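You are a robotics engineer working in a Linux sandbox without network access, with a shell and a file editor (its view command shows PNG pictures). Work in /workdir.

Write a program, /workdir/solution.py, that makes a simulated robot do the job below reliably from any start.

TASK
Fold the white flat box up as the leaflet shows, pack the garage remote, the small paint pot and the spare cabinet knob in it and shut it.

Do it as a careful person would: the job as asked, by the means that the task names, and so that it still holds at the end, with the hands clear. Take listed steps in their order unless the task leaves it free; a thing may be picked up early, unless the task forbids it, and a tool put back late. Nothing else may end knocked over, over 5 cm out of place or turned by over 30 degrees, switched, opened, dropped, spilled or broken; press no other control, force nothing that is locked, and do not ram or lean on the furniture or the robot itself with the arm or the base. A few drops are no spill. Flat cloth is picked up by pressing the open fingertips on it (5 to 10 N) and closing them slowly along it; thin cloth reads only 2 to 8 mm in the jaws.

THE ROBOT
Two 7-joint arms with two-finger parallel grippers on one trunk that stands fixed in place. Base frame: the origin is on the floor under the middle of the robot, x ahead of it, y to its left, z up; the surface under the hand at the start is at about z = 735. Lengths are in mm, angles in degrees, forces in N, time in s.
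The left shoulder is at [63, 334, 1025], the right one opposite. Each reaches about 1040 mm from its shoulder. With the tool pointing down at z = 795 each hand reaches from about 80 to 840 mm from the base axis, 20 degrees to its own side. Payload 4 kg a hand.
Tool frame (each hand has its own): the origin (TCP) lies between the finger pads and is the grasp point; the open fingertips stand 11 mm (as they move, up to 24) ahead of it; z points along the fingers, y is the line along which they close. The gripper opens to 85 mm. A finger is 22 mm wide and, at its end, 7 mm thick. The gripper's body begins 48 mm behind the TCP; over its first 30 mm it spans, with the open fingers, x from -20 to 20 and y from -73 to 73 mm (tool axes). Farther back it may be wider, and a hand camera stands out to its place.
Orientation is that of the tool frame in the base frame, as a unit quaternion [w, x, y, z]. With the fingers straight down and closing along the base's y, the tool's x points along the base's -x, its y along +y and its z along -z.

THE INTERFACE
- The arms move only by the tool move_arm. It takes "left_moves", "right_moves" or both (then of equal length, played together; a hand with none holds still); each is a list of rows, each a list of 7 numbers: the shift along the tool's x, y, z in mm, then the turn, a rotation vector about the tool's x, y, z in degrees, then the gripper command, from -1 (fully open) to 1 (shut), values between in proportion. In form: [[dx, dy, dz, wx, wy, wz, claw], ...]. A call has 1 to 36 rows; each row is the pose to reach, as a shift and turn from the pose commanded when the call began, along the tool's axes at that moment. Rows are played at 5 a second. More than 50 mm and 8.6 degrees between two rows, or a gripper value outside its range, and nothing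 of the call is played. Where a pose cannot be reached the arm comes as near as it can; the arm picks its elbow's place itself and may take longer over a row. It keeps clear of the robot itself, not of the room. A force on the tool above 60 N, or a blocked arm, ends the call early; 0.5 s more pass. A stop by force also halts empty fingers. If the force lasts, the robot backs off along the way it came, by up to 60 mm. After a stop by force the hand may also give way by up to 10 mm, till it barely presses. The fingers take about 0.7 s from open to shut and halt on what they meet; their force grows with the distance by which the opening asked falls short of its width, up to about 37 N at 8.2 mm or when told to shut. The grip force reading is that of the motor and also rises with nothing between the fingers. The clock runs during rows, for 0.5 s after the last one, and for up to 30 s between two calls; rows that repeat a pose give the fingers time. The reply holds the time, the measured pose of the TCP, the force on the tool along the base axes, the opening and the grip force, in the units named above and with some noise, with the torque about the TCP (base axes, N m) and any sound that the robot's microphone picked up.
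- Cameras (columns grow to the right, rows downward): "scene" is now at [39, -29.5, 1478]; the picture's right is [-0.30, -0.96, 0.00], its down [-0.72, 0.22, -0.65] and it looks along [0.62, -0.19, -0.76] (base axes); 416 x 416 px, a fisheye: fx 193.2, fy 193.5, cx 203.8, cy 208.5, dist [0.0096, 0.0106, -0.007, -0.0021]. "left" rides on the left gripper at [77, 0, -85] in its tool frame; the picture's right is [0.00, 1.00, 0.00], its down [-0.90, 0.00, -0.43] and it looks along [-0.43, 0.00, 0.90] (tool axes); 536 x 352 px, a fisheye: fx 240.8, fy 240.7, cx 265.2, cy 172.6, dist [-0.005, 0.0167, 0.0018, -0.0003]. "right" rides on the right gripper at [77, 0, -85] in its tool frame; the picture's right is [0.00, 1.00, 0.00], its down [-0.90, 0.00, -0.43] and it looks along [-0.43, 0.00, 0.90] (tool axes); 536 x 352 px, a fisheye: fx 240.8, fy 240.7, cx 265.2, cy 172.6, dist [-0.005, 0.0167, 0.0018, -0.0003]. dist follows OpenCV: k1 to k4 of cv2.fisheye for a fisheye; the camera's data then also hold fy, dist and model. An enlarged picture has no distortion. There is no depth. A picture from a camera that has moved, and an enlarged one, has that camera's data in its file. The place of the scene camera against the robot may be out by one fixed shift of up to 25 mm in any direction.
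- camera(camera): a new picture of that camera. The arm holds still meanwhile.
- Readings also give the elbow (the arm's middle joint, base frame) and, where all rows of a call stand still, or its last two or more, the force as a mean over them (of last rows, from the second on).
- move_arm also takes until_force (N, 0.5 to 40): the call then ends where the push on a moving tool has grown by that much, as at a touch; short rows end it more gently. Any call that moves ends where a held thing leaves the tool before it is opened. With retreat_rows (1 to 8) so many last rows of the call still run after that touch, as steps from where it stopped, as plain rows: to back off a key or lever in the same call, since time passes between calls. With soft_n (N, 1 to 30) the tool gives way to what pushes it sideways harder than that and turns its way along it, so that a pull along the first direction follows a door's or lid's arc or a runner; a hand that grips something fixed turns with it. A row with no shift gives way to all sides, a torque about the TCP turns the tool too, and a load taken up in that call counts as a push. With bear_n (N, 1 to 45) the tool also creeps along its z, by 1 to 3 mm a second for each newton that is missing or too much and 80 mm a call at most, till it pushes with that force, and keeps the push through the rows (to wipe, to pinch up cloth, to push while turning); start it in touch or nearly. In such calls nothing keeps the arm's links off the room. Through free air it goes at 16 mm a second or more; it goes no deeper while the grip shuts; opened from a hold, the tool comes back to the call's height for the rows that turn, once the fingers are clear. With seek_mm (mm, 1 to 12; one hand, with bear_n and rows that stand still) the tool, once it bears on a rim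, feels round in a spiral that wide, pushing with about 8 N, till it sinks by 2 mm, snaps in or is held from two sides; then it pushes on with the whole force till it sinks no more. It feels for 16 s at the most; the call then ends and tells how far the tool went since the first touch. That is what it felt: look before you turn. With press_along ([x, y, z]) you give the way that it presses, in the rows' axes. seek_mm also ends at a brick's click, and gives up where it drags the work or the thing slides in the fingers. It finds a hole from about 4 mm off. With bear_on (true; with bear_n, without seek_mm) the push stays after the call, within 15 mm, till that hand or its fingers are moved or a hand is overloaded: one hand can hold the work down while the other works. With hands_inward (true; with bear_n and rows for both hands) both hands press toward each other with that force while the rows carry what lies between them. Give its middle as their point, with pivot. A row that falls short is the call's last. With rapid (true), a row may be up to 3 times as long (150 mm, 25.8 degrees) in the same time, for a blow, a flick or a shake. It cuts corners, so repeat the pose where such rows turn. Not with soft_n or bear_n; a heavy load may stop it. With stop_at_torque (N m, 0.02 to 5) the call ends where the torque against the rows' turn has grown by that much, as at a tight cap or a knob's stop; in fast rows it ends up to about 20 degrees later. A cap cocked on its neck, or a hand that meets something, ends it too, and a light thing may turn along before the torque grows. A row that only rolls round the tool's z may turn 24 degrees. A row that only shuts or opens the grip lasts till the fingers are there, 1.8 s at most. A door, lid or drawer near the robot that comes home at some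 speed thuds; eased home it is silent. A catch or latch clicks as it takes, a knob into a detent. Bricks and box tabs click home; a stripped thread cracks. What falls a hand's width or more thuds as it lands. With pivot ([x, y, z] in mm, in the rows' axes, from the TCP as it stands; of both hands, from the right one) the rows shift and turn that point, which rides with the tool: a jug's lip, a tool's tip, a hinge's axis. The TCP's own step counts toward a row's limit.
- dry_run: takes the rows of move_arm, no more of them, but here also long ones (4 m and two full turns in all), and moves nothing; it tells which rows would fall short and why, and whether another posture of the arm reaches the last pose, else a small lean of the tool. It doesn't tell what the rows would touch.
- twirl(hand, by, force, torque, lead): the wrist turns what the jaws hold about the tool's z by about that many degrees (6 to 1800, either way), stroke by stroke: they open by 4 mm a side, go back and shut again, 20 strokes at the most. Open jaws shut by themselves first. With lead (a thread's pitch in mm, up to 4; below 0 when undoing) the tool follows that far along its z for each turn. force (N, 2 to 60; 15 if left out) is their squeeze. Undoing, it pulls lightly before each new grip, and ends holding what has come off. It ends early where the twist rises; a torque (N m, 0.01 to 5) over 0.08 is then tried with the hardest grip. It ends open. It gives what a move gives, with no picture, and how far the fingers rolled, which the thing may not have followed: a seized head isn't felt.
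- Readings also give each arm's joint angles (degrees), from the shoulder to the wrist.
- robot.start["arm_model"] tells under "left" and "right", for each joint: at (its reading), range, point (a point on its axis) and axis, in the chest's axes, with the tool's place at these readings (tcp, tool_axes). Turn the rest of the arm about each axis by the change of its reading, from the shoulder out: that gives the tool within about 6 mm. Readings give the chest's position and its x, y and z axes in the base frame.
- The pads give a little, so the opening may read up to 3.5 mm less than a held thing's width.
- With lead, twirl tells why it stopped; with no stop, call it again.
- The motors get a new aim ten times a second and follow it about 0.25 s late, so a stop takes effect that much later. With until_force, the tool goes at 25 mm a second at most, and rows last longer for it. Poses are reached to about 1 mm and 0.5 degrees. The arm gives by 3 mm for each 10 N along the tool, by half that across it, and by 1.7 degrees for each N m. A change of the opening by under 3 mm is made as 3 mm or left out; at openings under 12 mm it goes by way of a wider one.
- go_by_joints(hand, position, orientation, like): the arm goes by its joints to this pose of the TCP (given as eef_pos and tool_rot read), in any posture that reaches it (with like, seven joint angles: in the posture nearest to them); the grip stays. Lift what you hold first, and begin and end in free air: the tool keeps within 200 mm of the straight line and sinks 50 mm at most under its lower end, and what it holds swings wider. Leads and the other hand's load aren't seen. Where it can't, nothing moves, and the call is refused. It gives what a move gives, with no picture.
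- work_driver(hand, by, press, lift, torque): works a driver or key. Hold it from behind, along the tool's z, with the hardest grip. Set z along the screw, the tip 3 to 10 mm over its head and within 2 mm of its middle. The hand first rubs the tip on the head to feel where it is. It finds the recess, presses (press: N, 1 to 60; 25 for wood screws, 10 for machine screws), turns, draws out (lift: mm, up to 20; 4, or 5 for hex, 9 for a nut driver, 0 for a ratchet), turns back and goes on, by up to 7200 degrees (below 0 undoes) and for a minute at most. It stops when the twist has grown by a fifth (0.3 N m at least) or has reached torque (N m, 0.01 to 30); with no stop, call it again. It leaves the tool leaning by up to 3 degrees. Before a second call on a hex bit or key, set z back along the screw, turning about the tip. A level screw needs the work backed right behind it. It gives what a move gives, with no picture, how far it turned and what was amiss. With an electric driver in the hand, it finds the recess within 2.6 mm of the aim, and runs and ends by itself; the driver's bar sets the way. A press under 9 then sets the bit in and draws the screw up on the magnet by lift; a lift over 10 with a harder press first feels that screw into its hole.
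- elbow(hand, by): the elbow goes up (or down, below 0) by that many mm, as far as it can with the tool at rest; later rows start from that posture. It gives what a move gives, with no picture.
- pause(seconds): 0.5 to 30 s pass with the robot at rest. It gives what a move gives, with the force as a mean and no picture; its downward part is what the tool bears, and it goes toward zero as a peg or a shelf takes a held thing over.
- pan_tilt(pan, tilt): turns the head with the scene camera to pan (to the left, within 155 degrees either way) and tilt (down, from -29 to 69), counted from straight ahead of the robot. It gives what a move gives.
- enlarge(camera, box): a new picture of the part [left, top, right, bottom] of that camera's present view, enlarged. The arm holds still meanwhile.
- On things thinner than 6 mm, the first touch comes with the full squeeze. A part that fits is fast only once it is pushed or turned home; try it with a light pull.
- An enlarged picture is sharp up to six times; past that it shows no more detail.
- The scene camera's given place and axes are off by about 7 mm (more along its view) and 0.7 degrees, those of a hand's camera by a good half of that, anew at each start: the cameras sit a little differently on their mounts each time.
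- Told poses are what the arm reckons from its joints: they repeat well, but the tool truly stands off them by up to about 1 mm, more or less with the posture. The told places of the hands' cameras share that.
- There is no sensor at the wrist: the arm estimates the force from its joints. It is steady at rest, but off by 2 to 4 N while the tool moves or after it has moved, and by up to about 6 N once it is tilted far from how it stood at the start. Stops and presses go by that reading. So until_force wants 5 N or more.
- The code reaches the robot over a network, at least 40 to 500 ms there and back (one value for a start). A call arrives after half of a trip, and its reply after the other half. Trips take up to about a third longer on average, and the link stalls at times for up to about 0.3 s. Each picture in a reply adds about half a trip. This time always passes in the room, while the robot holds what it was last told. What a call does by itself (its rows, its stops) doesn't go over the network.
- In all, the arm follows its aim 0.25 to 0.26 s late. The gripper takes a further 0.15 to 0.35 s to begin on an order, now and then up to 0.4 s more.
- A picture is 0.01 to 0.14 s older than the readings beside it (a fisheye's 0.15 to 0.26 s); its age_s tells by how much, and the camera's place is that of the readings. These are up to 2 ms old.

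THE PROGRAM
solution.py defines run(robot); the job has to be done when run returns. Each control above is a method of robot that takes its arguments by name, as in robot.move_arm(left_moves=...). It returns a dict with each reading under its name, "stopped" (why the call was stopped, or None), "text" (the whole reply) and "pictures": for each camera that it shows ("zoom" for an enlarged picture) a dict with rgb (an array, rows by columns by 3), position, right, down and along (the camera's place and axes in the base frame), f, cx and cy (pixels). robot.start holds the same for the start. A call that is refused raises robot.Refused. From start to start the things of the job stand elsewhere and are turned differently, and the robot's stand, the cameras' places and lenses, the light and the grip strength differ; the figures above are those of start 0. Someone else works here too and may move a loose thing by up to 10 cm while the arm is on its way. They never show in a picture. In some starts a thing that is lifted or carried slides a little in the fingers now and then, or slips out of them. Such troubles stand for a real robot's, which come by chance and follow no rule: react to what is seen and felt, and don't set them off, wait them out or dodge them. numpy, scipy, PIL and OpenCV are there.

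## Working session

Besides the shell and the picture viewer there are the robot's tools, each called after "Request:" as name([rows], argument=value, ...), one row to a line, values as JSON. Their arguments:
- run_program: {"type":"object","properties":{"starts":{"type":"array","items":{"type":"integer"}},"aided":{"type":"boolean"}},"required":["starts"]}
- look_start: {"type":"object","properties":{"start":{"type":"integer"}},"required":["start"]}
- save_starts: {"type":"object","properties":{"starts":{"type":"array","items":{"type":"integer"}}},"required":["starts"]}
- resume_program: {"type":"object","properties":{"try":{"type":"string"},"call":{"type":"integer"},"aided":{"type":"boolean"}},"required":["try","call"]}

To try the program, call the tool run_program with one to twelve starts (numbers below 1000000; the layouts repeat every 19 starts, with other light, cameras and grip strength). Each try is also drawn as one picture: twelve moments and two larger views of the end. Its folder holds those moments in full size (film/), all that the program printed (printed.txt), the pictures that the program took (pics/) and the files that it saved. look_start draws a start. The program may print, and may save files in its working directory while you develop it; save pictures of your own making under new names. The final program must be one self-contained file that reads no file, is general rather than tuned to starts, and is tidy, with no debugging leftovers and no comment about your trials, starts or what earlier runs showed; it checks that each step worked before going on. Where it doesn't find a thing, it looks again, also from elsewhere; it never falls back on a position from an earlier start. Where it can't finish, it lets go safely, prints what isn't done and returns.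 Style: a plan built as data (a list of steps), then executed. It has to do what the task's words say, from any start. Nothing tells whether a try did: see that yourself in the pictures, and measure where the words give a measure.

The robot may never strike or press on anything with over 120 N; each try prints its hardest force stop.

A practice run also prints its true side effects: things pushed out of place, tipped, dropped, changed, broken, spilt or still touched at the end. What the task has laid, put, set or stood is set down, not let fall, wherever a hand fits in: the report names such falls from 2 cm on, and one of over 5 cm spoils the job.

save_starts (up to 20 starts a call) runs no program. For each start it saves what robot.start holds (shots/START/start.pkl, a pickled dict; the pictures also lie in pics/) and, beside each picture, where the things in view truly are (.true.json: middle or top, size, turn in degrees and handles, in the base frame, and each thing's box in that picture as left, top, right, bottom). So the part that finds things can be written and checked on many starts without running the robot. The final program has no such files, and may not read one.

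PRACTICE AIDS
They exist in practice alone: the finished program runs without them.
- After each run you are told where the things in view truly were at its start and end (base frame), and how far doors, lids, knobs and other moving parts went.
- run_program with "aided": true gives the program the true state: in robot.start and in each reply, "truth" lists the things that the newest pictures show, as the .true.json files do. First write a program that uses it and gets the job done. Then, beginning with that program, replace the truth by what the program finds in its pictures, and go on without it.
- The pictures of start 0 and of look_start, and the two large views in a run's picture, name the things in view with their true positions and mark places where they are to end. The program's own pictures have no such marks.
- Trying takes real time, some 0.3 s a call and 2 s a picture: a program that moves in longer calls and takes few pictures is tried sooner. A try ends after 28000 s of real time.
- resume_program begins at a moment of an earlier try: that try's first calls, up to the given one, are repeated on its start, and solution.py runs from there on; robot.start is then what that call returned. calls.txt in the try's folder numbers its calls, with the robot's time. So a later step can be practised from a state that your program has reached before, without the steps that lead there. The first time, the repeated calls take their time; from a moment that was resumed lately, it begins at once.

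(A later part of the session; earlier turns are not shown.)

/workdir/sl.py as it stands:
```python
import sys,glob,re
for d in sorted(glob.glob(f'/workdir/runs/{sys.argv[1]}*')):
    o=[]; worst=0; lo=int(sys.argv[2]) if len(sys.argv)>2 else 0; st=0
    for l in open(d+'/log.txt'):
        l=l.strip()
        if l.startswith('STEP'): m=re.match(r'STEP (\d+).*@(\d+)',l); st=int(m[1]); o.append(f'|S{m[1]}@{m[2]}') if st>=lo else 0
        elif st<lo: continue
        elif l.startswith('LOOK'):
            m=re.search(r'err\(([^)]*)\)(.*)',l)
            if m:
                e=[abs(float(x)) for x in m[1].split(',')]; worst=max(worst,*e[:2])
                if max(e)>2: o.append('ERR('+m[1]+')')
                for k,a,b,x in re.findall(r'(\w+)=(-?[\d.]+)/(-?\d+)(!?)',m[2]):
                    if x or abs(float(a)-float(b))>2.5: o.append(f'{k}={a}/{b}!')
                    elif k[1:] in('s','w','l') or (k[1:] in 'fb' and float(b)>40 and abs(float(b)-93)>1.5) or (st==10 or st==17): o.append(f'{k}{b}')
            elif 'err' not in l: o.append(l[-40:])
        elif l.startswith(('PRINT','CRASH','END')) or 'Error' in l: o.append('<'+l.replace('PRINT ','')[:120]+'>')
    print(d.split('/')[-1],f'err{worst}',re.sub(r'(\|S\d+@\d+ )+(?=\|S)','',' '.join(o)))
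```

Request:
run_program(starts=[2,3,5,7,9,17,0,8], aided=true)

```text
start 2: the program ran to its end; ended at 1418 s after 497 calls; force stops 1, the hardest at 60 N; side effects: none; picture: runs/039_start2/film.png
truly, at the start (base frame, mm): white flat box middle [501.0, 171.0, 736.0], turned -179.0 degrees; garage remote middle [578.0, 465.0, 743.0], turned -71.0 degrees; white flat box inside top [501.0, 170.0, 738.0], turned -179.0 degrees; small paint pot middle [629.0, -362.0, 748.0], turned -104.0 degrees; spare cabinet knob middle [403.0, 423.0, 747.0], turned -55.0 degrees; white flat box inner wall middle [499.0, 349.0, 736.0], turned to -0.0 degrees (shut 90.0, open 0.0); white flat box right back ear middle [390.0, 52.0, 736.0], turned to 0.0 degrees (shut 90.0, open 0.0); white flat box right lid wing middle [401.0, -65.0, 736.0], turned to 0.0 degrees (shut 90.0, open 0.0); white flat box wall top middle [499.0, 320.0, 736.0], turned to -0.0 degrees (shut 90.0, open 0.0); white flat box back wall middle [503.0, 53.0, 736.0], turned to -0.0 degrees (shut 90.0, open 0.0); white flat box lid middle [504.0, -60.0, 736.0], turned to 0.0 degrees (shut 90.0, open 0.0); white flat box front wall middle [500.0, 290.0, 736.0], turned to -0.0 degrees (shut 90.0, open 0.0); white flat box right front ear middle [387.0, 287.0, 736.0], turned to -0.0 degrees (shut 90.0, open 0.0); white flat box right side middle [388.0, 170.0, 736.0], turned to 0.0 degrees (shut 90.0, open 0.0); white flat box left front ear middle [613.0, 290.0, 736.0], turned to -0.0 degrees (shut 90.0, open 0.0); white flat box lid flap middle [506.0, -168.0, 736.0], turned to 0.0 degrees (shut 90.0, open 0.0)
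truly, at the end (base frame, mm): white flat box middle [448.0, 51.0, 736.0], turned -178.0 degrees; garage remote middle [420.0, 29.0, 746.0], turned -88.0 degrees; white flat box inside top [449.0, 50.0, 738.0], turned -178.0 degrees; small paint pot middle [494.0, 48.0, 751.0], turned -117.0 degrees; spare cabinet knob middle [417.0, 101.0, 751.0], turned 2.0 degrees; white flat box wall top middle [446.0, 140.0, 790.0], turned to 90.0 degrees (shut 90.0, open 0.0); white flat box front wall middle [446.0, 143.0, 763.0], turned to 89.5 degrees (shut 90.0, open 0.0); white flat box inner wall middle [446.0, 136.0, 763.0], turned to 89.2 degrees (shut 90.0, open 0.0)
truly, parts that move: white flat box inner wall turns from 90 (shut) to 0 (open) degrees: -0 at the start, -0 to 106.5 on the way, 89.2 at the end; white flat box right back ear turns from 90 (shut) to 0 (open) degrees: 0 at the start, -18.5 to 156.6 on the way, 89.3 at the end; white flat box right lid wing turns from 90 (shut) to 0 (open) degrees: 0 at the start, 0 to 154.3 on the way, 89.4 at the end; white flat box wall top turns from 90 (shut) to 0 (open) degrees: -0 at the start, -0.1 to 90 on the way, 90 at the end; white flat box back wall turns from 90 (shut) to 0 (open) degrees: -0 at the start, -0.6 to 90.6 on the way, 85.7 at the end; white flat box lid turns from 90 (shut) to 0 (open) degrees: 0 at the start, 0 to 90.3 on the way, 74.3 at the end; white flat box front wall turns from 90 (shut) to 0 (open) degrees: -0 at the start, -0.4 to 90.7 on the way, 89.5 at the end; white flat box right front ear turns from 90 (shut) to 0 (open) degrees: -0 at the start, -18.5 to 156.7 on the way, 89.6 at the end
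shut the lid: the arm was stopped: stopped in row 8 (right hand): the force on the tool passed its limit at 60 N (the readings are from after the stop); the commanded pose is now the measured one
Not done: shut the lid

start 3: the program ran to its end; ended at 1521 s after 531 calls; force stops 0; side effects: none; picture: runs/039_start3/film.png
truly, at the start (base frame, mm): white flat box middle [480.0, 173.0, 736.0], turned 153.0 degrees; garage remote middle [391.0, 456.0, 743.0], turned -10.0 degrees; white flat box inside top [479.0, 171.0, 738.0], turned 153.0 degrees; small paint pot middle [536.0, -186.0, 748.0], turned -127.0 degrees; spare cabinet knob middle [458.0, 462.0, 747.0], turned -18.0 degrees; white flat box lid middle [374.0, -33.0, 736.0], turned to 0.0 degrees (shut 90.0, open 0.0); white flat box back wall middle [426.0, 68.0, 736.0], turned to -0.0 degrees (shut 90.0, open 0.0); white flat box right lid wing middle [281.0, 11.0, 736.0], turned to 0.0 degrees (shut 90.0, open 0.0); white flat box left lid wing middle [464.0, -83.0, 736.0], turned to 0.0 degrees (shut 90.0, open 0.0); white flat box right back ear middle [326.0, 120.0, 736.0], turned to 0.0 degrees (shut 90.0, open 0.0); white flat box lid flap middle [325.0, -129.0, 736.0], turned to 0.0 degrees (shut 90.0, open 0.0); white flat box left back ear middle [527.0, 17.0, 736.0], turned to 0.0 degrees (shut 90.0, open 0.0); white flat box inner wall middle [561.0, 331.0, 736.0], turned to -0.0 degrees (shut 90.0, open 0.0); white flat box right side middle [379.0, 225.0, 736.0], turned to 0.0 degrees (shut 90.0, open 0.0); white flat box right front ear middle [433.0, 329.0, 736.0], turned to -0.0 degrees (shut 90.0, open 0.0); white flat box left side middle [581.0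, 121.0, 736.0], turned to 0.0 degrees (shut 90.0, open 0.0)
truly, at the end (base frame, mm): white flat box middle [451.0, 125.0, 736.0], turned 179.0 degrees; garage remote middle [420.0, 95.0, 746.0], turned -91.0 degrees; white flat box inside top [451.0, 123.0, 738.0], turned 179.0 degrees; small paint pot middle [495.0, 109.0, 751.0], turned -174.0 degrees; spare cabinet knob middle [423.0, 161.0, 751.0], turned -91.0 degrees; white flat box lid flap middle [452.0, 170.0, 913.0], turned to -41.3 degrees (shut 90.0, open 0.0); white flat box wall top middle [453.0, 213.0, 790.0], turned to 89.4 degrees (shut 90.0, open 0.0); white flat box front wall middle [453.0, 216.0, 763.0], turned to 89.5 degrees (shut 90.0, open 0.0); white flat box inner wall middle [453.0, 209.0, 763.0], turned to 89.8 degrees (shut 90.0, open 0.0); white flat box right lid wing middle [369.0, 113.0, 826.0], turned to 90.8 degrees (shut 90.0, open 0.0); white flat box lid middle [450.0, 96.0, 840.0], turned to 61.0 degrees (shut 90.0, open 0.0); white flat box right side middle [364.0, 127.0, 763.0], turned to 89.7 degrees (shut 90.0, open 0.0); white flat box left lid wing middle [532.0, 109.0, 826.0], turned to 91.1 degrees (shut 90.0, open 0.0)
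truly, parts that move: white flat box lid turns from 90 (shut) to 0 (open) degrees: 0 at the start, 0 to 94.7 on the way, 61 at the end; white flat box back wall turns from 90 (shut) to 0 (open) degrees: -0 at the start, -0.7 to 90.8 on the way, 85.9 at the end; white flat box right lid wing turns from 90 (shut) to 0 (open) degrees: 0 at the start, 0 to 152.7 on the way, 90.8 at the end; white flat box left lid wing turns from 90 (shut) to 0 (open) degrees: 0 at the start, 0 to 153.5 on the way, 91.1 at the end; white flat box right back ear turns from 90 (shut) to 0 (open) degrees: 0 at the start, -16.8 to 157 on the way, 89.5 at the end; white flat box lid flap turns from 90 (shut) to 0 (open) degrees: 0 at the start, -66.6 to 113.6 on the way, -41.3 at the end; white flat box left back ear turns from 90 (shut) to 0 (open) degrees: 0 at the start, -14.6 to 157.1 on the way, 89.5 at the end; white flat box inner wall turns from 90 (shut) to 0 (open) degrees: -0 at the start, -0 to 108.4 on the way, 89.8 at the end
solution.py:332: RuntimeWarning: overflow encountered in multiply
  return cv2.distanceTransform((mask == 0).astype(np.uint8), cv2.DIST_L2, 5) * self.cell
Not done: shut the lid

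start 5: the program ran to its end; ended at 1401 s after 482 calls; force stops 0; side effects: none; picture: runs/039_start5/film.png
truly, at the start (base frame, mm): white flat box middle [504.0, -5.0, 736.0], turned 174.0 degrees; garage remote middle [589.0, 295.0, 743.0], turned -117.0 degrees; white flat box inside top [504.0, -7.0, 738.0], turned 174.0 degrees; small paint pot middle [399.0, -454.0, 748.0], turned 104.0 degrees; spare cabinet knob middle [671.0, 170.0, 747.0], turned -155.0 degrees; white flat box lid middle [480.0, -235.0, 736.0], turned to 0.0 degrees (shut 90.0, open 0.0); white flat box lid flap middle [469.0, -343.0, 736.0], turned to 0.0 degrees (shut 90.0, open 0.0); white flat box left lid wing middle [582.0, -249.0, 736.0], turned to 0.0 degrees (shut 90.0, open 0.0); white flat box right lid wing middle [377.0, -228.0, 736.0], turned to 0.0 degrees (shut 90.0, open 0.0); white flat box inner wall middle [522.0, 172.0, 736.0], turned to -0.0 degrees (shut 90.0, open 0.0); white flat box wall top middle [519.0, 142.0, 736.0], turned to -0.0 degrees (shut 90.0, open 0.0); white flat box back wall middle [492.0, -123.0, 736.0], turned to -0.0 degrees (shut 90.0, open 0.0); white flat box front wall middle [516.0, 113.0, 736.0], turned to -0.0 degrees (shut 90.0, open 0.0); white flat box right front ear middle [403.0, 123.0, 736.0], turned to -0.0 degrees (shut 90.0, open 0.0); white flat box left back ear middle [604.0, -134.0, 736.0], turned to 0.0 degrees (shut 90.0, open 0.0); white flat box right back ear middle [379.0, -110.0, 736.0], turned to 0.0 degrees (shut 90.0, open 0.0)
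truly, at the end (base frame, mm): white flat box middle [431.0, 74.0, 736.0], turned -180.0 degrees; garage remote middle [401.0, 51.0, 746.0], turned -89.0 degrees; white flat box inside top [431.0, 72.0, 738.0], turned -180.0 degrees; small paint pot middle [475.0, 67.0, 751.0], turned 103.0 degrees; spare cabinet knob middle [403.0, 114.0, 751.0], turned -179.0 degrees; white flat box wall top middle [430.0, 162.0, 790.0], turned to 88.5 degrees (shut 90.0, open 0.0); white flat box front wall middle [430.0, 166.0, 763.0], turned to 89.5 degrees (shut 90.0, open 0.0); white flat box inner wall middle [430.0, 158.0, 764.0], turned to 90.7 degrees (shut 90.0, open 0.0); white flat box lid flap middle [430.0, 154.0, 761.0], turned to 85.5 degrees (shut 90.0, open 0.0)
truly, parts that move: white flat box lid turns from 90 (shut) to 0 (open) degrees: 0 at the start, 0 to 94.3 on the way, 94.3 at the end; white flat box lid flap turns from 90 (shut) to 0 (open) degrees: 0 at the start, 0 to 129.7 on the way, 85.5 at the end; white flat box left lid wing turns from 90 (shut) to 0 (open) degrees: 0 at the start, 0 to 154.7 on the way, 91.7 at the end; white flat box right lid wing turns from 90 (shut) to 0 (open) degrees: 0 at the start, 0 to 153.7 on the way, 91.7 at the end; white flat box inner wall turns from 90 (shut) to 0 (open) degrees: -0 at the start, -0 to 109.3 on the way, 90.7 at the end; white flat box wall top turns from 90 (shut) to 0 (open) degrees: -0 at the start, -0.2 to 98.7 on the way, 88.5 at the end; white flat box back wall turns from 90 (shut) to 0 (open) degrees: -0 at the start, -0.8 to 90.6 on the way, 87.8 at the end; white flat box front wall turns from 90 (shut) to 0 (open) degrees: -0 at the start, -0.1 to 90.8 on the way, 89.5 at the end
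solution.py:332: RuntimeWarning: overflow encountered in multiply
  return cv2.distanceTransform((mask == 0).astype(np.uint8), cv2.DIST_L2, 5) * self.cell

start 7: the program ran to its end; ended at 1355 s after 506 calls; force stops 0; side effects: none; picture: runs/039_start7/film.png
truly, at the start (base frame, mm): white flat box middle [441.0, 190.0, 736.0], turned -148.0 degrees; garage remote middle [533.0, 434.0, 743.0], turned -67.0 degrees; white flat box inside top [442.0, 189.0, 738.0], turned -148.0 degrees; small paint pot middle [634.0, -267.0, 748.0], turned 169.0 degrees; spare cabinet knob middle [621.0, 348.0, 747.0], turned -132.0 degrees; white flat box right lid wing middle [477.0, -63.0, 736.0], turned to 0.0 degrees (shut 90.0, open 0.0); white flat box left front ear middle [475.0, 350.0, 736.0], turned to -0.0 degrees (shut 90.0, open 0.0); white flat box right back ear middle [407.0, 31.0, 736.0], turned to 0.0 degrees (shut 90.0, open 0.0); white flat box lid middle [563.0, -6.0, 736.0], turned to 0.0 degrees (shut 90.0, open 0.0); white flat box lid flap middle [620.0, -98.0, 736.0], turned to 0.0 degrees (shut 90.0, open 0.0); white flat box back wall middle [503.0, 90.0, 736.0], turned to -0.0 degrees (shut 90.0, open 0.0); white flat box inner wall middle [347.0, 341.0, 736.0], turned to -0.0 degrees (shut 90.0, open 0.0); white flat box wall top middle [363.0, 316.0, 736.0], turned to -0.0 degrees (shut 90.0, open 0.0); white flat box left side middle [537.0, 250.0, 736.0], turned to 0.0 degrees (shut 90.0, open 0.0); white flat box front wall middle [378.0, 291.0, 736.0], turned to -0.0 degrees (shut 90.0, open 0.0); white flat box left lid wing middle [652.0, 45.0, 736.0], turned to 0.0 degrees (shut 90.0, open 0.0)
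truly, at the end (base frame, mm): white flat box middle [448.0, 132.0, 736.0], turned -179.0 degrees; garage remote middle [419.0, 96.0, 746.0], turned -89.0 degrees; white flat box inside top [448.0, 131.0, 738.0], turned -179.0 degrees; small paint pot middle [493.0, 112.0, 751.0], turned 169.0 degrees; spare cabinet knob middle [420.0, 163.0, 751.0], turned -179.0 degrees; white flat box lid flap middle [447.0, 171.0, 920.0], turned to -42.1 degrees (shut 90.0, open 0.0); white flat box wall top middle [447.0, 221.0, 789.0], turned to 93.8 degrees (shut 90.0, open 0.0); white flat box front wall middle [447.0, 224.0, 763.0], turned to 89.5 degrees (shut 90.0, open 0.0); white flat box inner wall middle [447.0, 217.0, 763.0], turned to 85.4 degrees (shut 90.0, open 0.0); white flat box right lid wing middle [366.0, 115.0, 830.0], turned to 91.2 degrees (shut 90.0, open 0.0); white flat box lid middle [448.0, 100.0, 844.0], turned to 58.9 degrees (shut 90.0, open 0.0); white flat box left lid wing middle [529.0, 117.0, 830.0], turned to 91.6 degrees (shut 90.0, open 0.0); white flat box right side middle [361.0, 131.0, 763.0], turned to 89.7 degrees (shut 90.0, open 0.0)
truly, parts that move: white flat box right lid wing turns from 90 (shut) to 0 (open) degrees: 0 at the start, 0 to 153.2 on the way, 91.2 at the end; white flat box left front ear turns from 90 (shut) to 0 (open) degrees: -0 at the start, -19 to 157.3 on the way, 89.6 at the end; white flat box right back ear turns from 90 (shut) to 0 (open) degrees: 0 at the start, -17.6 to 156.9 on the way, 89.5 at the end; white flat box lid turns from 90 (shut) to 0 (open) degrees: 0 at the start, 0 to 94.7 on the way, 58.9 at the end; white flat box lid flap turns from 90 (shut) to 0 (open) degrees: 0 at the start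, -66.1 to 113.5 on the way, -42.1 at the end; white flat box back wall turns from 90 (shut) to 0 (open) degrees: -0 at the start, -1.1 to 90.6 on the way, 85.9 at the end; white flat box inner wall turns from 90 (shut) to 0 (open) degrees: -0 at the start, -0 to 109 on the way, 85.4 at the end; white flat box wall top turns from 90 (shut) to 0 (open) degrees: -0 at the start, -0.2 to 97.8 on the way, 93.8 at the end
solution.py:332: RuntimeWarning: overflow encountered in multiply
  return cv2.distanceTransform((mask == 0).astype(np.uint8), cv2.DIST_L2, 5) * self.cell
shut the lid: the card is not at the height where it should be
Not done: shut the lid

start 9: the program ran to its end; ended at 1673 s after 577 calls; force stops 0; side effects: none; picture: runs/039_start9/film.png
truly, at the start (base frame, mm): white flat box middle [468.0, 171.0, 736.0], turned 179.0 degrees; garage remote middle [356.0, 446.0, 743.0], turned -102.0 degrees; white flat box inside top [468.0, 169.0, 738.0], turned 179.0 degrees; small paint pot middle [720.0, -228.0, 748.0], turned -48.0 degrees; spare cabinet knob middle [533.0, 563.0, 747.0], turned 33.0 degrees; white flat box right lid wing middle [360.0, -62.0, 736.0], turned to 0.0 degrees (shut 90.0, open 0.0); white flat box right back ear middle [353.0, 56.0, 736.0], turned to 0.0 degrees (shut 90.0, open 0.0); white flat box lid middle [463.0, -60.0, 736.0], turned to 0.0 degrees (shut 90.0, open 0.0); white flat box inner wall middle [472.0, 348.0, 736.0], turned to -0.0 degrees (shut 90.0, open 0.0); white flat box back wall middle [466.0, 53.0, 736.0], turned to -0.0 degrees (shut 90.0, open 0.0); white flat box wall top middle [471.0, 319.0, 736.0], turned to -0.0 degrees (shut 90.0, open 0.0); white flat box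 left front ear middle [584.0, 286.0, 736.0], turned to -0.0 degrees (shut 90.0, open 0.0); white flat box lid flap middle [461.0, -169.0, 736.0], turned to 0.0 degrees (shut 90.0, open 0.0); white flat box front wall middle [471.0, 289.0, 736.0], turned to -0.0 degrees (shut 90.0, open 0.0); white flat box right side middle [355.0, 173.0, 736.0], turned to 0.0 degrees (shut 90.0, open 0.0); white flat box left lid wing middle [566.0, -66.0, 736.0], turned to 0.0 degrees (shut 90.0, open 0.0)
truly, at the end (base frame, mm): white flat box middle [432.0, 120.0, 736.0], turned -180.0 degrees; garage remote middle [403.0, 89.0, 746.0], turned -90.0 degrees; small paint pot middle [477.0, 103.0, 751.0], turned -49.0 degrees; spare cabinet knob middle [403.0, 156.0, 751.0], turned 91.0 degrees; white flat box lid flap middle [432.0, 165.0, 913.0], turned to -43.0 degrees (shut 90.0, open 0.0); white flat box wall top middle [432.0, 208.0, 790.0], turned to 90.2 degrees (shut 90.0, open 0.0); white flat box front wall middle [432.0, 212.0, 763.0], turned to 89.5 degrees (shut 90.0, open 0.0); white flat box inner wall middle [432.0, 204.0, 763.0], turned to 89.0 degrees (shut 90.0, open 0.0); white flat box right lid wing middle [350.0, 106.0, 826.0], turned to 90.5 degrees (shut 90.0, open 0.0); white flat box lid middle [432.0, 91.0, 840.0], turned to 61.1 degrees (shut 90.0, open 0.0); white flat box left lid wing middle [514.0, 107.0, 826.0], turned to 91.3 degrees (shut 90.0, open 0.0)
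truly, parts that move: white flat box right lid wing turns from 90 (shut) to 0 (open) degrees: 0 at the start, 0 to 152.2 on the way, 90.5 at the end; white flat box right back ear turns from 90 (shut) to 0 (open) degrees: 0 at the start, -20.6 to 157.3 on the way, 89.5 at the end; white flat box lid turns from 90 (shut) to 0 (open) degrees: 0 at the start, -0.1 to 94.6 on the way, 61.1 at the end; white flat box inner wall turns from 90 (shut) to 0 (open) degrees: -0 at the start, -0 to 107.9 on the way, 89 at the end; white flat box back wall turns from 90 (shut) to 0 (open) degrees: -0 at the start, -0.8 to 90.7 on the way, 85.9 at the end; white flat box wall top turns from 90 (shut) to 0 (open) degrees: -0 at the start, -0 to 90.3 on the way, 90.2 at the end; white flat box left front ear turns from 90 (shut) to 0 (open) degrees: -0 at the start, -14.9 to 157 on the way, 89.6 at the end; white flat box lid flap turns from 90 (shut) to 0 (open) degrees: 0 at the start, -64.9 to 111.8 on the way, -43 at the end
Not done: shut the lid

start 17: the program ran to its end; ended at 1680 s after 613 calls; force stops 0; side effects: none; picture: runs/039_start17/film.png
truly, at the start (base frame, mm): white flat box middle [440.0, -1.0, 736.0], turned 148.0 degrees; garage remote middle [622.0, 358.0, 743.0], turned 147.0 degrees; white flat box inside top [439.0, -3.0, 738.0], turned 148.0 degrees; small paint pot middle [435.0, -384.0, 748.0], turned 41.0 degrees; spare cabinet knob middle [394.0, 300.0, 747.0], turned 84.0 degrees; leaflet middle [732.0, -84.0, 868.0], turned -90.0 degrees; white flat box left back ear middle [474.0, -161.0, 736.0], turned to 0.0 degrees (shut 90.0, open 0.0); white flat box left side middle [536.0, -61.0, 736.0], turned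 to 0.0 degrees (shut 90.0, open 0.0); white flat box back wall middle [377.0, -102.0, 736.0], turned to -0.0 degrees (shut 90.0, open 0.0); white flat box left lid wing middle [403.0, -255.0, 736.0], turned to 0.0 degrees (shut 90.0, open 0.0); white flat box left front ear middle [598.0, 39.0, 736.0], turned to -0.0 degrees (shut 90.0, open 0.0); white flat box lid middle [318.0, -198.0, 736.0], turned to 0.0 degrees (shut 90.0, open 0.0); white flat box front wall middle [502.0, 99.0, 736.0], turned to -0.0 degrees (shut 90.0, open 0.0); white flat box inner wall middle [533.0, 150.0, 736.0], turned to -0.0 degrees (shut 90.0, open 0.0); white flat box right front ear middle [406.0, 158.0, 736.0], turned to -0.0 degrees (shut 90.0, open 0.0); white flat box wall top middle [518.0, 125.0, 736.0], turned to -0.0 degrees (shut 90.0, open 0.0)
truly, at the end (base frame, mm): white flat box middle [419.0, 120.0, 736.0], turned -179.0 degrees; garage remote middle [390.0, 91.0, 746.0], turned 92.0 degrees; white flat box inside top [419.0, 119.0, 738.0], turned -179.0 degrees; small paint pot middle [465.0, 108.0, 751.0], turned 46.0 degrees; spare cabinet knob middle [391.0, 157.0, 751.0], turned 2.0 degrees; white flat box lid flap middle [418.0, 166.0, 913.0], turned to -40.4 degrees (shut 90.0, open 0.0); white flat box wall top middle [417.0, 209.0, 790.0], turned to 90.1 degrees (shut 90.0, open 0.0); white flat box front wall middle [417.0, 212.0, 763.0], turned to 89.5 degrees (shut 90.0, open 0.0); white flat box inner wall middle [417.0, 205.0, 763.0], turned to 89.1 degrees (shut 90.0, open 0.0); white flat box right lid wing middle [337.0, 105.0, 826.0], turned to 90.9 degrees (shut 90.0, open 0.0); white flat box lid middle [419.0, 92.0, 841.0], turned to 60.9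 degrees (shut 90.0, open 0.0); white flat box left lid wing middle [500.0, 108.0, 826.0], turned to 91.2 degrees (shut 90.0, open 0.0)
truly, parts that move: white flat box left back ear turns from 90 (shut) to 0 (open) degrees: 0 at the start, -19.3 to 157.1 on the way, 89.5 at the end; white flat box left side turns from 90 (shut) to 0 (open) degrees: 0 at the start, 0 to 143.1 on the way, 89.7 at the end; white flat box back wall turns from 90 (shut) to 0 (open) degrees: -0 at the start, -0.8 to 90.8 on the way, 85.8 at the end; white flat box left lid wing turns from 90 (shut) to 0 (open) degrees: 0 at the start, 0 to 153.7 on the way, 91.2 at the end; white flat box left front ear turns from 90 (shut) to 0 (open) degrees: -0 at the start, -19.3 to 157.2 on the way, 89.6 at the end; white flat box lid turns from 90 (shut) to 0 (open) degrees: 0 at the start, 0 to 94.6 on the way, 60.9 at the end; white flat box front wall turns from 90 (shut) to 0 (open) degrees: -0 at the start, -0 to 90.7 on the way, 89.5 at the end; white flat box inner wall turns from 90 (shut) to 0 (open) degrees: -0 at the start, -0 to 107 on the way, 89.1 at the end
solution.py:332: RuntimeWarning: overflow encountered in multiply
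  return cv2.distanceTransform((mask == 0).astype(np.uint8), cv2.DIST_L2, 5) * self.cell
pack the garage remote: the garage remote is not in the fingers
Not done: shut the lid

start 0: the program ran to its end; ended at 933 s after 391 calls; force stops 0; side effects: none; picture: runs/039_start0/film.png
truly, at the start (base frame, mm): white flat box middle [483.0, 128.0, 736.0], turned -179.0 degrees; garage remote middle [586.0, 393.0, 743.0], turned -97.0 degrees; white flat box inside top [483.0, 126.0, 738.0], turned -179.0 degrees; small paint pot middle [445.0, -327.0, 748.0], turned 23.0 degrees; spare cabinet knob middle [460.0, 378.0, 747.0], turned -33.0 degrees; white flat box inner wall middle [480.0, 305.0, 736.0], turned to -0.0 degrees (shut 90.0, open 0.0); white flat box wall top middle [481.0, 276.0, 736.0], turned to -0.0 degrees (shut 90.0, open 0.0); white flat box front wall middle [481.0, 246.0, 736.0], turned to -0.0 degrees (shut 90.0, open 0.0); white flat box left front ear middle [594.0, 247.0, 736.0], turned to -0.0 degrees (shut 90.0, open 0.0); white flat box right front ear middle [368.0, 244.0, 736.0], turned to -0.0 degrees (shut 90.0, open 0.0); white flat box right back ear middle [371.0, 9.0, 736.0], turned to 0.0 degrees (shut 90.0, open 0.0); white flat box right lid wing middle [383.0, -108.0, 736.0], turned to 0.0 degrees (shut 90.0, open 0.0); white flat box back wall middle [484.0, 9.0, 736.0], turned to -0.0 degrees (shut 90.0, open 0.0); white flat box lid middle [485.0, -104.0, 736.0], turned to 0.0 degrees (shut 90.0, open 0.0); white flat box right side middle [369.0, 126.0, 736.0], turned to 0.0 degrees (shut 90.0, open 0.0); white flat box lid flap middle [487.0, -212.0, 736.0], turned to 0.0 degrees (shut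 90.0, open 0.0)
truly, at the end (base frame, mm): white flat box middle [438.0, 68.0, 737.0], turned -180.0 degrees; garage remote middle [586.0, 393.0, 743.0], turned -97.0 degrees; white flat box inside top [438.0, 66.0, 738.0], turned -180.0 degrees; small paint pot middle [444.0, -427.0, 748.0], turned 23.0 degrees; spare cabinet knob middle [460.0, 378.0, 747.0], turned -33.0 degrees; white flat box lid flap middle [440.0, -272.0, 737.0], turned to 0.0 degrees (shut 90.0, open 0.0); white flat box wall top middle [437.0, 156.0, 790.0], turned to 90.0 degrees (shut 90.0, open 0.0); white flat box right front ear middle [379.0, 156.0, 763.0], turned to 89.6 degrees (shut 90.0, open 0.0); white flat box front wall middle [437.0, 160.0, 763.0], turned to 89.5 degrees (shut 90.0, open 0.0); white flat box inner wall middle [437.0, 153.0, 763.0], turned to 89.2 degrees (shut 90.0, open 0.0); white flat box right lid wing middle [337.0, -168.0, 737.0], turned to 0.0 degrees (shut 90.0, open 0.0); white flat box left front ear middle [494.0, 157.0, 763.0], turned to 89.6 degrees (shut 90.0, open 0.0); white flat box lid middle [439.0, -163.0, 736.0], turned to 0.0 degrees (shut 90.0, open 0.0)
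truly, parts that move: white flat box inner wall turns from 90 (shut) to 0 (open) degrees: -0 at the start, -0 to 108.2 on the way, 89.2 at the end; white flat box wall top turns from 90 (shut) to 0 (open) degrees: -0 at the start, -0.2 to 98.2 on the way, 90 at the end; white flat box front wall turns from 90 (shut) to 0 (open) degrees: -0 at the start, -0.7 to 90.6 on the way, 89.5 at the end; white flat box left front ear turns from 90 (shut) to 0 (open) degrees: -0 at the start, -18 to 156.8 on the way, 89.6 at the end; white flat box right front ear turns from 90 (shut) to 0 (open) degrees: -0 at the start, -20.8 to 156.5 on the way, 89.6 at the end; white flat box right back ear turns from 90 (shut) to 0 (open) degrees: 0 at the start, -20.7 to 157.1 on the way, 93.4 at the end; white flat box right lid wing turns from 90 (shut) to 0 (open) degrees: 0 at the start, 0 to 0 on the way, 0 at the end; white flat box back wall turns from 90 (shut) to 0 (open) degrees: -0 at the start, -1 to 0.5 on the way, -0 at the end
solution.py:332: RuntimeWarning: overflow encountered in multiply
  return cv2.distanceTransform((mask == 0).astype(np.uint8), cv2.DIST_L2, 5) * self.cell
Not done: raise the front wall and roll the inner wall home

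start 8: the program ran to its end; ended at 1477 s after 497 calls; force stops 0; side effects: none; picture: runs/039_start8/film.png
truly, at the start (base frame, mm): white flat box middle [453.0, 175.0, 736.0], turned -178.0 degrees; garage remote middle [496.0, 519.0, 743.0], turned -176.0 degrees; white flat box inside top [453.0, 173.0, 738.0], turned -178.0 degrees; small paint pot middle [572.0, -372.0, 748.0], turned 128.0 degrees; spare cabinet knob middle [592.0, 506.0, 747.0], turned -6.0 degrees; white flat box inner wall middle [447.0, 353.0, 736.0], turned to -0.0 degrees (shut 90.0, open 0.0); white flat box wall top middle [448.0, 323.0, 736.0], turned to -0.0 degrees (shut 90.0, open 0.0); white flat box right back ear middle [344.0, 54.0, 736.0], turned to 0.0 degrees (shut 90.0, open 0.0); white flat box front wall middle [449.0, 293.0, 736.0], turned to -0.0 degrees (shut 90.0, open 0.0); white flat box right lid wing middle [358.0, -63.0, 736.0], turned to 0.0 degrees (shut 90.0, open 0.0); white flat box back wall middle [457.0, 57.0, 736.0], turned to -0.0 degrees (shut 90.0, open 0.0); white flat box left front ear middle [562.0, 296.0, 736.0], turned to -0.0 degrees (shut 90.0, open 0.0); white flat box lid middle [461.0, -56.0, 736.0], turned to 0.0 degrees (shut 90.0, open 0.0); white flat box right side middle [340.0, 171.0, 736.0], turned to 0.0 degrees (shut 90.0, open 0.0); white flat box right front ear middle [336.0, 289.0, 736.0], turned to -0.0 degrees (shut 90.0, open 0.0); white flat box left back ear middle [570.0, 61.0, 736.0], turned to 0.0 degrees (shut 90.0, open 0.0)
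truly, at the end (base frame, mm): white flat box middle [446.0, 44.0, 736.0], turned -180.0 degrees; garage remote middle [417.0, 24.0, 746.0], turned 91.0 degrees; white flat box inside top [446.0, 42.0, 738.0], turned -180.0 degrees; small paint pot middle [491.0, 41.0, 751.0], turned 113.0 degrees; spare cabinet knob middle [417.0, 102.0, 751.0], turned 1.0 degrees; white flat box wall top middle [446.0, 132.0, 790.0], turned to 88.2 degrees (shut 90.0, open 0.0); white flat box lid flap middle [447.0, -34.0, 966.0], turned to 3.4 degrees (shut 90.0, open 0.0); white flat box front wall middle [446.0, 136.0, 763.0], turned to 89.5 degrees (shut 90.0, open 0.0); white flat box inner wall middle [446.0, 129.0, 764.0], turned to 91.0 degrees (shut 90.0, open 0.0)
truly, parts that move: white flat box inner wall turns from 90 (shut) to 0 (open) degrees: -0 at the start, -0 to 109.1 on the way, 91 at the end; white flat box wall top turns from 90 (shut) to 0 (open) degrees: -0 at the start, -0.2 to 98.5 on the way, 88.2 at the end; white flat box right back ear turns from 90 (shut) to 0 (open) degrees: 0 at the start, -19.6 to 156.8 on the way, 89.3 at the end; white flat box front wall turns from 90 (shut) to 0 (open) degrees: -0 at the start, -0.6 to 90.7 on the way, 89.5 at the end; white flat box right lid wing turns from 90 (shut) to 0 (open) degrees: 0 at the start, 0 to 154.2 on the way, 89.1 at the end; white flat box back wall turns from 90 (shut) to 0 (open) degrees: -0 at the start, -0.8 to 90.6 on the way, 85.6 at the end; white flat box left front ear turns from 90 (shut) to 0 (open) degrees: -0 at the start, -19.7 to 157.1 on the way, 89.6 at the end; white flat box lid turns from 90 (shut) to 0 (open) degrees: 0 at the start, 0 to 90.5 on the way, 74 at the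 end
Not done: shut the lid
```

```bash
cd /workdir && python3 sl.py 039
```

```text
039_start0 err1.0 |S3@60 Ns85 Ns85 Ns86 |S4@161 Fs85 |S9@272 <Not done: raise the front wall and roll the inner wall home>
039_start17 err4.0 |S3@77 Ns4 Ns85 |S4@160 Fs85 |S10@315 BW24 Lid=10.8/8! |S11@335 Nw92 |S12@365 Fw92 |S13@406 Fl57 |S14@430 <pack the garage remote: the garage remote is not in the fingers> |S17@505 BW=83.3/86! Lid=60.2/75! BW=83.3/86! Lid61 ERR(-0.1,-4.0,-0.0) BW86 Lid=55.3/61! <Not done: shut the lid>
039_start2 err1.3 |S3@38 Ns85 |S4@91 Fs85 |S10@230 BW23 Lid10 |S11@250 Nw92 |S12@280 Fw92 |S13@312 Fl57 |S17@397 BW=49.5/65! Lid=32.6/39! <shut the lid: the arm was stopped: stopped in row 8 (right hand): the force on the tool passed its limit at 60 N (the re> BW=52.2/65! Lid56 BW=50.1/86! Lid=54.7/74! <Not done: shut the lid>
039_start3 err0.9 |S3@60 Ns85 |S4@111 Fs84 |S10@254 BW22 Lid11 |S11@274 Nw92 |S12@304 Fw92 |S13@337 Fl57 |S17@422 BW=83.4/86! Lid=60.3/74! BW86 Lid61 BW86 Lid61 <Not done: shut the lid>
039_start5 err1.3 |S3@60 Ns85 |S4@111 Fs84 |S10@270 BW22 Lid13 |S11@291 Nw92 |S12@322 Fw92 |S13@363 Fl59 |S17@447 BW88 Lid94 <END 482 1399.7 Ns=90 Fs=90 Nf=90 Ff=90 Nb=91 Fb=91 FW=90 WT=88 IW=91 BW=88 Lid=94 Fl=86 Fw=92 Nw=92>
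039_start7 err7.5 |S3@60 Ns85 |S4@110 Fs85 |S10@251 BW24 Lid=10.9/8! |S11@271 Nw92 |S12@300 Fw92 |S13@332 Fl57 |S17@416 BW=82.2/86! Lid=61.7/75! ERR(0.1,-7.5,-0.1) BW=90.2/86! Lid=53.5/61! <shut the lid: the card is not at the height where it should be> BW=81.4/86! Lid59 <Not done: shut the lid>
039_start8 err1.1 |S3@38 Ns85 |S4@82 Fs85 |S10@224 BW25 Lid8 |S11@243 Nw92 |S12@273 Fw92 |S13@305 Fl59 |S17@391 BW=49.2/65! Lid=33.9/49! BW=49.7/86! Lid=54.4/74! BW=49.9/86! Lid=47.1/74! <Not done: shut the lid>
039_start9 err7.4 |S3@38 Ns83 Ns83 Ns86 |S4@140 Fs85 |S10@294 BW21 Lid13 |S11@315 Nw91 |S12@345 Fw92 |S13@385 Fl56 |S17@468 BW=69.6/86! Lid=76.6/74! BW=82.7/86! Lid61 ERR(-0.0,-7.4,0.0) BW=90.5/86! Lid=53.5/61! <Not done: shut the lid>
```

```bash
cd /workdir && for s in 3 5; do echo == $s; sed -n '/STEP 17/,$p' runs/039_start$s/log.txt | head -48 | cut -c1-210; done
```

```text
== 3
STEP 17 shut the lid @422 t=980.7
  [423] travel.travel L(-0.1,80.3,87.9) g0 F(1,-0,1)
  [424] hold.press L(-0.2,79.8,67.2) g0 F(-0,-1,1)
  [425] hold.press L(0.1,79.6,62.9) g0 F(-0,1,9)
  [426] hold.press L(0.0,79.5,62.6) g0 F(-1,1,22)
  [427] travel.travel R(-1.0,-376.7,56.8) g0 F(1,-2,3)
  [428] shut_lid.bend_lid_over R(-0.5,-108.7,158.2) g0 F(-1,-3,2) Lid=26
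  [429] shut_lid.bend_lid_over R(-0.4,-109.3,86.2) g0 F(-0,-5,4) BW=75 Lid=24
  [430] shut_lid.bend_lid_over R(-0.7,-66.3,69.9) g0 F(-0,-3,4) BW=91 Lid=61
  [431] bend_lid_over.wait L(0.4,79.6,62.6) g0 F(-0,1,22) R(-0.4,-66.2,70.0) g0 F(1,-3,4)
  [432] bend_lid_over.wait L(0.5,79.6,62.6) g0 F(-0,1,22) R(-0.3,-66.2,70.0) g0 F(1,-2,4)
  [433] bend_lid_over.ease_off L(0.5,79.9,64.4) g0 F(1,0,1)
  [434] shut_lid.bend_lid_over L(0.9,110.3,79.6) g0 F(1,-0,0)
  [435] shut_lid.tuck_flap L(0.0,92.3,131.4) g0 F(0,4,0) Lid=54 Fl=35
  [436] shut_lid.tuck_flap L(0.1,91.4,105.4) g0 F(0,3,-1) R(0.7,-67.0,72.4) g0 F(-0,-6,10) Lid=56 Fl=54
  [437] shut_lid.tuck_flap L(0.4,83.8,95.4) g0 F(-0,4,-1) R(0.8,-67.0,72.5) g0 F(-2,-10,16) Fl=72
  [438] shut_lid.tuck_flap L(0.5,75.2,89.9) g0 F(1,5,-3) R(1.4,-65.2,72.9) g0 F(-3,-13,24) Lid=54 Fl=88 box(448,76,736 y178 t0) remote(418,53,746 y-92 t0) pot(492,66,751 y-174 t0) knob(421,116,750 y-92 t0)
  [439] shut_lid.tuck_flap L(0.7,72.6,89.1) g0 F(1,6,-5) R(1.5,-65.2,73.0) g0 F(-5,-16,31) Nb=95 Fb=95 Fl=92
  [440] shut_lid.tuck_flap L(0.7,74.3,83.2) g0 F(3,5,-4) R(1.7,-64.1,72.2) g0 F(-5,-14,30) Nb=99 Fb=99 Lid=56 Fl=94
  [441] shut_lid.tuck_flap L(0.5,76.4,74.5) g0 F(3,3,-5) R(1.8,-63.0,70.5) g0 F(-3,-12,30) Lid=58
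  [442] shut_lid.tuck_flap L(0.6,80.2,65.8) g0 F(0,4,-4) R(1.9,-61.7,68.7) g0 F(-3,-10,28) Lid=62
  [443] shut_lid.tuck_flap L(0.8,81.8,61.4) g0 F(0,2,4) R(1.9,-61.0,67.7) g0 F(-3,-8,29) Fl=92
  [444] shut_lid.tuck_flap L(0.8,81.8,61.4) g0 F(0,2,4) R(1.9,-61.0,67.7) g0 F(-4,-9,31)
  [445] shut_lid.tuck_flap L(0.8,81.9,61.4) g0 F(0,2,3) R(1.9,-61.0,67.6) g0 F(-4,-9,33)
  [446] shut_lid.tuck_flap L(0.8,81.9,61.4) g0 F(0,2,3) R(2.0,-61.0,67.6) g0 F(-4,-9,33)
  [447] shut_lid.tuck_flap L(-1.0,107.1,119.3) g0 F(-0,1,-1) Nb=96 Fb=96 Lid=73 Fl=-39
  [448] _run_code.shut_lid L(0.3,59.4,117.9) g0 F(-1,-0,-1) Ns=90 Nb=90 Fb=90 BW=88 Lid=95 Fl=-67
  [449] _run_code.shut_lid L(-0.0,60.4,62.9) g0 F(-1,0,-1) R(2.2,-60.9,59.1) g0 F(2,-2,7) Fl=-63
  [450] _run_code.shut_lid L(-0.0,60.2,55.6) g0 F(-1,0,-1) Fl=-57
  [451] shut_lid.wait R(1.5,-61.4,59.5) g0 F(1,-3,8) Lid=93 Fl=-49
  [452] _run_code.shut_lid R(-0.5,-71.4,155.4) g0 F(-0,-2,2) Fs=90 Fl=-47
  [453] _run_code.shut_lid L(-0.2,79.9,126.0) g0 F(-2,-1,-0) BW=86 Lid=74 Fl=-44 box(449,93,736 y178 t0) remote(418,68,746 y-92 t0) pot(492,81,751 y-174 t0) knob(421,132,751 y-91 t0)
  [454] park.travel L(-79.7,384.3,304.7) g46 F(0,-0,-1) R(-47.4,-535.3,302.8) g46 F(-1,-1,1) Fl=-40
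  [455] shut_lid.wait
LOOK [462] at(448.3,93.6,-1.6) err(-0.7,0.6,0.4) BW=83.4/86? Lid=60.3/74?
  [463] travel.travel L(-0.3,79.6,87.8) g0 F(-1,-1,0) Lid=61
  [464] hold.press L(0.1,80.5,67.0) g0 F(-1,-2,2)
  [465] hold.press L(0.5,79.6,62.7) g0 F(-1,-3,5)
  [466] hold.press L(0.3,78.8,62.3) g0 F(-4,-2,24)
  [467] travel.travel R(-0.9,13.5,151.3) g0 F(1,-3,4)
  [468] shut_lid.bend_lid_over R(-0.9,-72.5,73.5) g0 F(-1,-3,2) BW=83
  [469] shut_lid.bend_lid_over R(-1.2,-65.9,69.1) g0 F(1,-3,1) BW=85 Lid=71
  [470] bend_lid_over.wait L(0.6,78.7,62.3) g0 F(-3,-1,24)
  [471] bend_lid_over.wait L(0.7,78.7,62.3) g0 F(-3,-1,24)
  [472] bend_lid_over.ease_off L(0.8,78.4,63.8) g0 F(-3,-1,1)
  [473] shut_lid.bend_lid_over L(0.8,108.8,79.1) g0 F(-1,-1,1)
  [474] shut_lid.tuck_flap L(0.1,91.3,131.0) g0 F(1,-1,0)
  [475] shut_lid.tuck_flap L(-0.1,90.5,105.8) g0 F(0,1,-0) R(-1.1,-65.8,68.7) g0 F(1,-3,3)
== 5
STEP 17 shut the lid @447 t=1204.2
  [448] travel.travel L(-0.5,79.6,88.2) g0 F(-1,0,-0)
  [449] hold.press L(-0.5,80.4,67.0) g0 F(-0,1,-0)
  [450] hold.press L(0.1,80.5,63.1) g0 F(-1,1,6)
  [451] hold.press L(0.1,79.8,62.5) g0 F(-2,3,24)
  [452] travel.travel R(-0.2,-376.6,54.9) g0 F(1,-2,-0)
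  [453] shut_lid.bend_lid_over R(-0.5,-110.7,157.8) g0 F(2,-2,1) Lid=29
  [454] shut_lid.bend_lid_over R(-0.9,-110.6,85.8) g0 F(-2,-2,1) BW=74 Lid=26
  [455] shut_lid.bend_lid_over R(-0.2,-65.9,70.7) g0 F(1,-3,1) BW=90 Lid=61
  [456] bend_lid_over.wait L(0.3,79.6,62.5) g0 F(-1,2,24)
  [457] bend_lid_over.wait L(0.5,79.6,62.5) g0 F(-1,2,23)
  [458] bend_lid_over.ease_off L(0.3,80.4,63.8) g0 F(-0,1,-1)
  [459] shut_lid.bend_lid_over L(-0.2,110.1,79.3) g0 F(-0,1,-1)
  [460] shut_lid.tuck_flap L(0.0,93.2,130.8) g0 F(0,6,-1) Lid=52 Fl=66
  [461] shut_lid.tuck_flap L(0.2,92.0,105.5) g0 F(2,4,-0) R(0.5,-66.2,72.8) g0 F(-2,-5,6) Lid=57 Fl=83
  [462] shut_lid.tuck_flap L(-0.2,82.6,95.2) g0 F(-0,4,-2) R(0.5,-65.5,72.1) g0 F(-2,-7,10) Fl=99
  [463] shut_lid.tuck_flap L(0.1,73.6,90.8) g0 F(1,5,-4) R(0.9,-63.9,71.8) g0 F(-2,-9,16) Lid=59 Fl=113 knob(403,113,751 y-180 t0)
  [464] shut_lid.tuck_flap L(-0.7,69.9,90.1) g0 F(0,3,-4) R(1.8,-61.7,71.2) g0 F(-3,-7,18) Fl=123 box(431,74,736 y-179 t0) remote(401,51,746 y-89 t0) pot(475,67,751 y104 t0)
  [465] shut_lid.tuck_flap L(-0.6,72.0,85.4) g0 F(-1,3,-1) R(2.1,-60.3,67.4) g0 F(-1,-4,15) Lid=66 Fl=130
  [466] shut_lid.tuck_flap L(-0.5,75.2,76.0) g0 F(0,3,-2) R(1.8,-60.5,66.6) g0 F(-1,-2,12) Lid=70 Fl=126
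  [467] shut_lid.tuck_flap L(-0.8,78.8,66.2) g0 F(-2,2,-0) R(1.9,-60.8,65.7) g0 F(-1,-3,12) Lid=74 Fl=120
  [468] shut_lid.tuck_flap L(-0.4,81.4,61.9) g0 F(0,0,5) R(1.9,-60.6,65.2) g0 F(-1,-3,13) Lid=76 Fl=117
  [469] shut_lid.tuck_flap L(-0.4,81.4,61.8) g0 F(1,0,5) R(2.0,-60.5,64.8) g0 F(-1,-2,16)
  [470] shut_lid.tuck_flap L(-0.3,81.3,61.8) g0 F(1,0,5) R(2.0,-60.4,64.6) g0 F(-2,-3,20)
  [471] shut_lid.tuck_flap L(-0.3,81.3,61.8) g0 F(1,0,5) R(2.0,-60.1,64.4) g0 F(-2,-3,22) Fl=120
  [472] shut_lid.tuck_flap L(-0.7,107.7,118.5) g0 F(-0,0,-2) Fb=91 BW=88 Lid=94 Fl=86
  [473] _run_code.shut_lid L(0.4,59.9,117.9) g0 F(1,0,0)
  [474] _run_code.shut_lid L(-0.2,60.3,62.2) g0 F(-0,1,2) R(2.0,-60.8,59.5) g0 F(3,0,4)
  [475] _run_code.shut_lid L(-0.4,59.9,55.7) g0 F(-0,2,1)
  [476] shut_lid.wait R(1.4,-61.1,59.3) g0 F(2,-1,5)
  [477] _run_code.shut_lid R(-0.8,-71.5,156.6) g0 F(1,-2,-0) Fs=90
  [478] _run_code.shut_lid L(-0.0,80.1,126.2) g0 F(-0,0,-0)
  [479] park.travel L(-48.2,390.0,303.5) g46 F(1,-0,-0) R(-52.7,-531.0,303.5) g46 F(1,-1,-0)
  [480] shut_lid.wait
LOOK [482] at(430.3,74.7,0.4) err(-0.7,0.7,0.4) BW=87.8/88? Lid=93.7/94?
END 482 1399.7 Ns=90 Fs=90 Nf=90 Ff=90 Nb=91 Fb=91 FW=90 WT=88 IW=91 BW=88 Lid=94 Fl=86 Fw=92 Nw=92
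```

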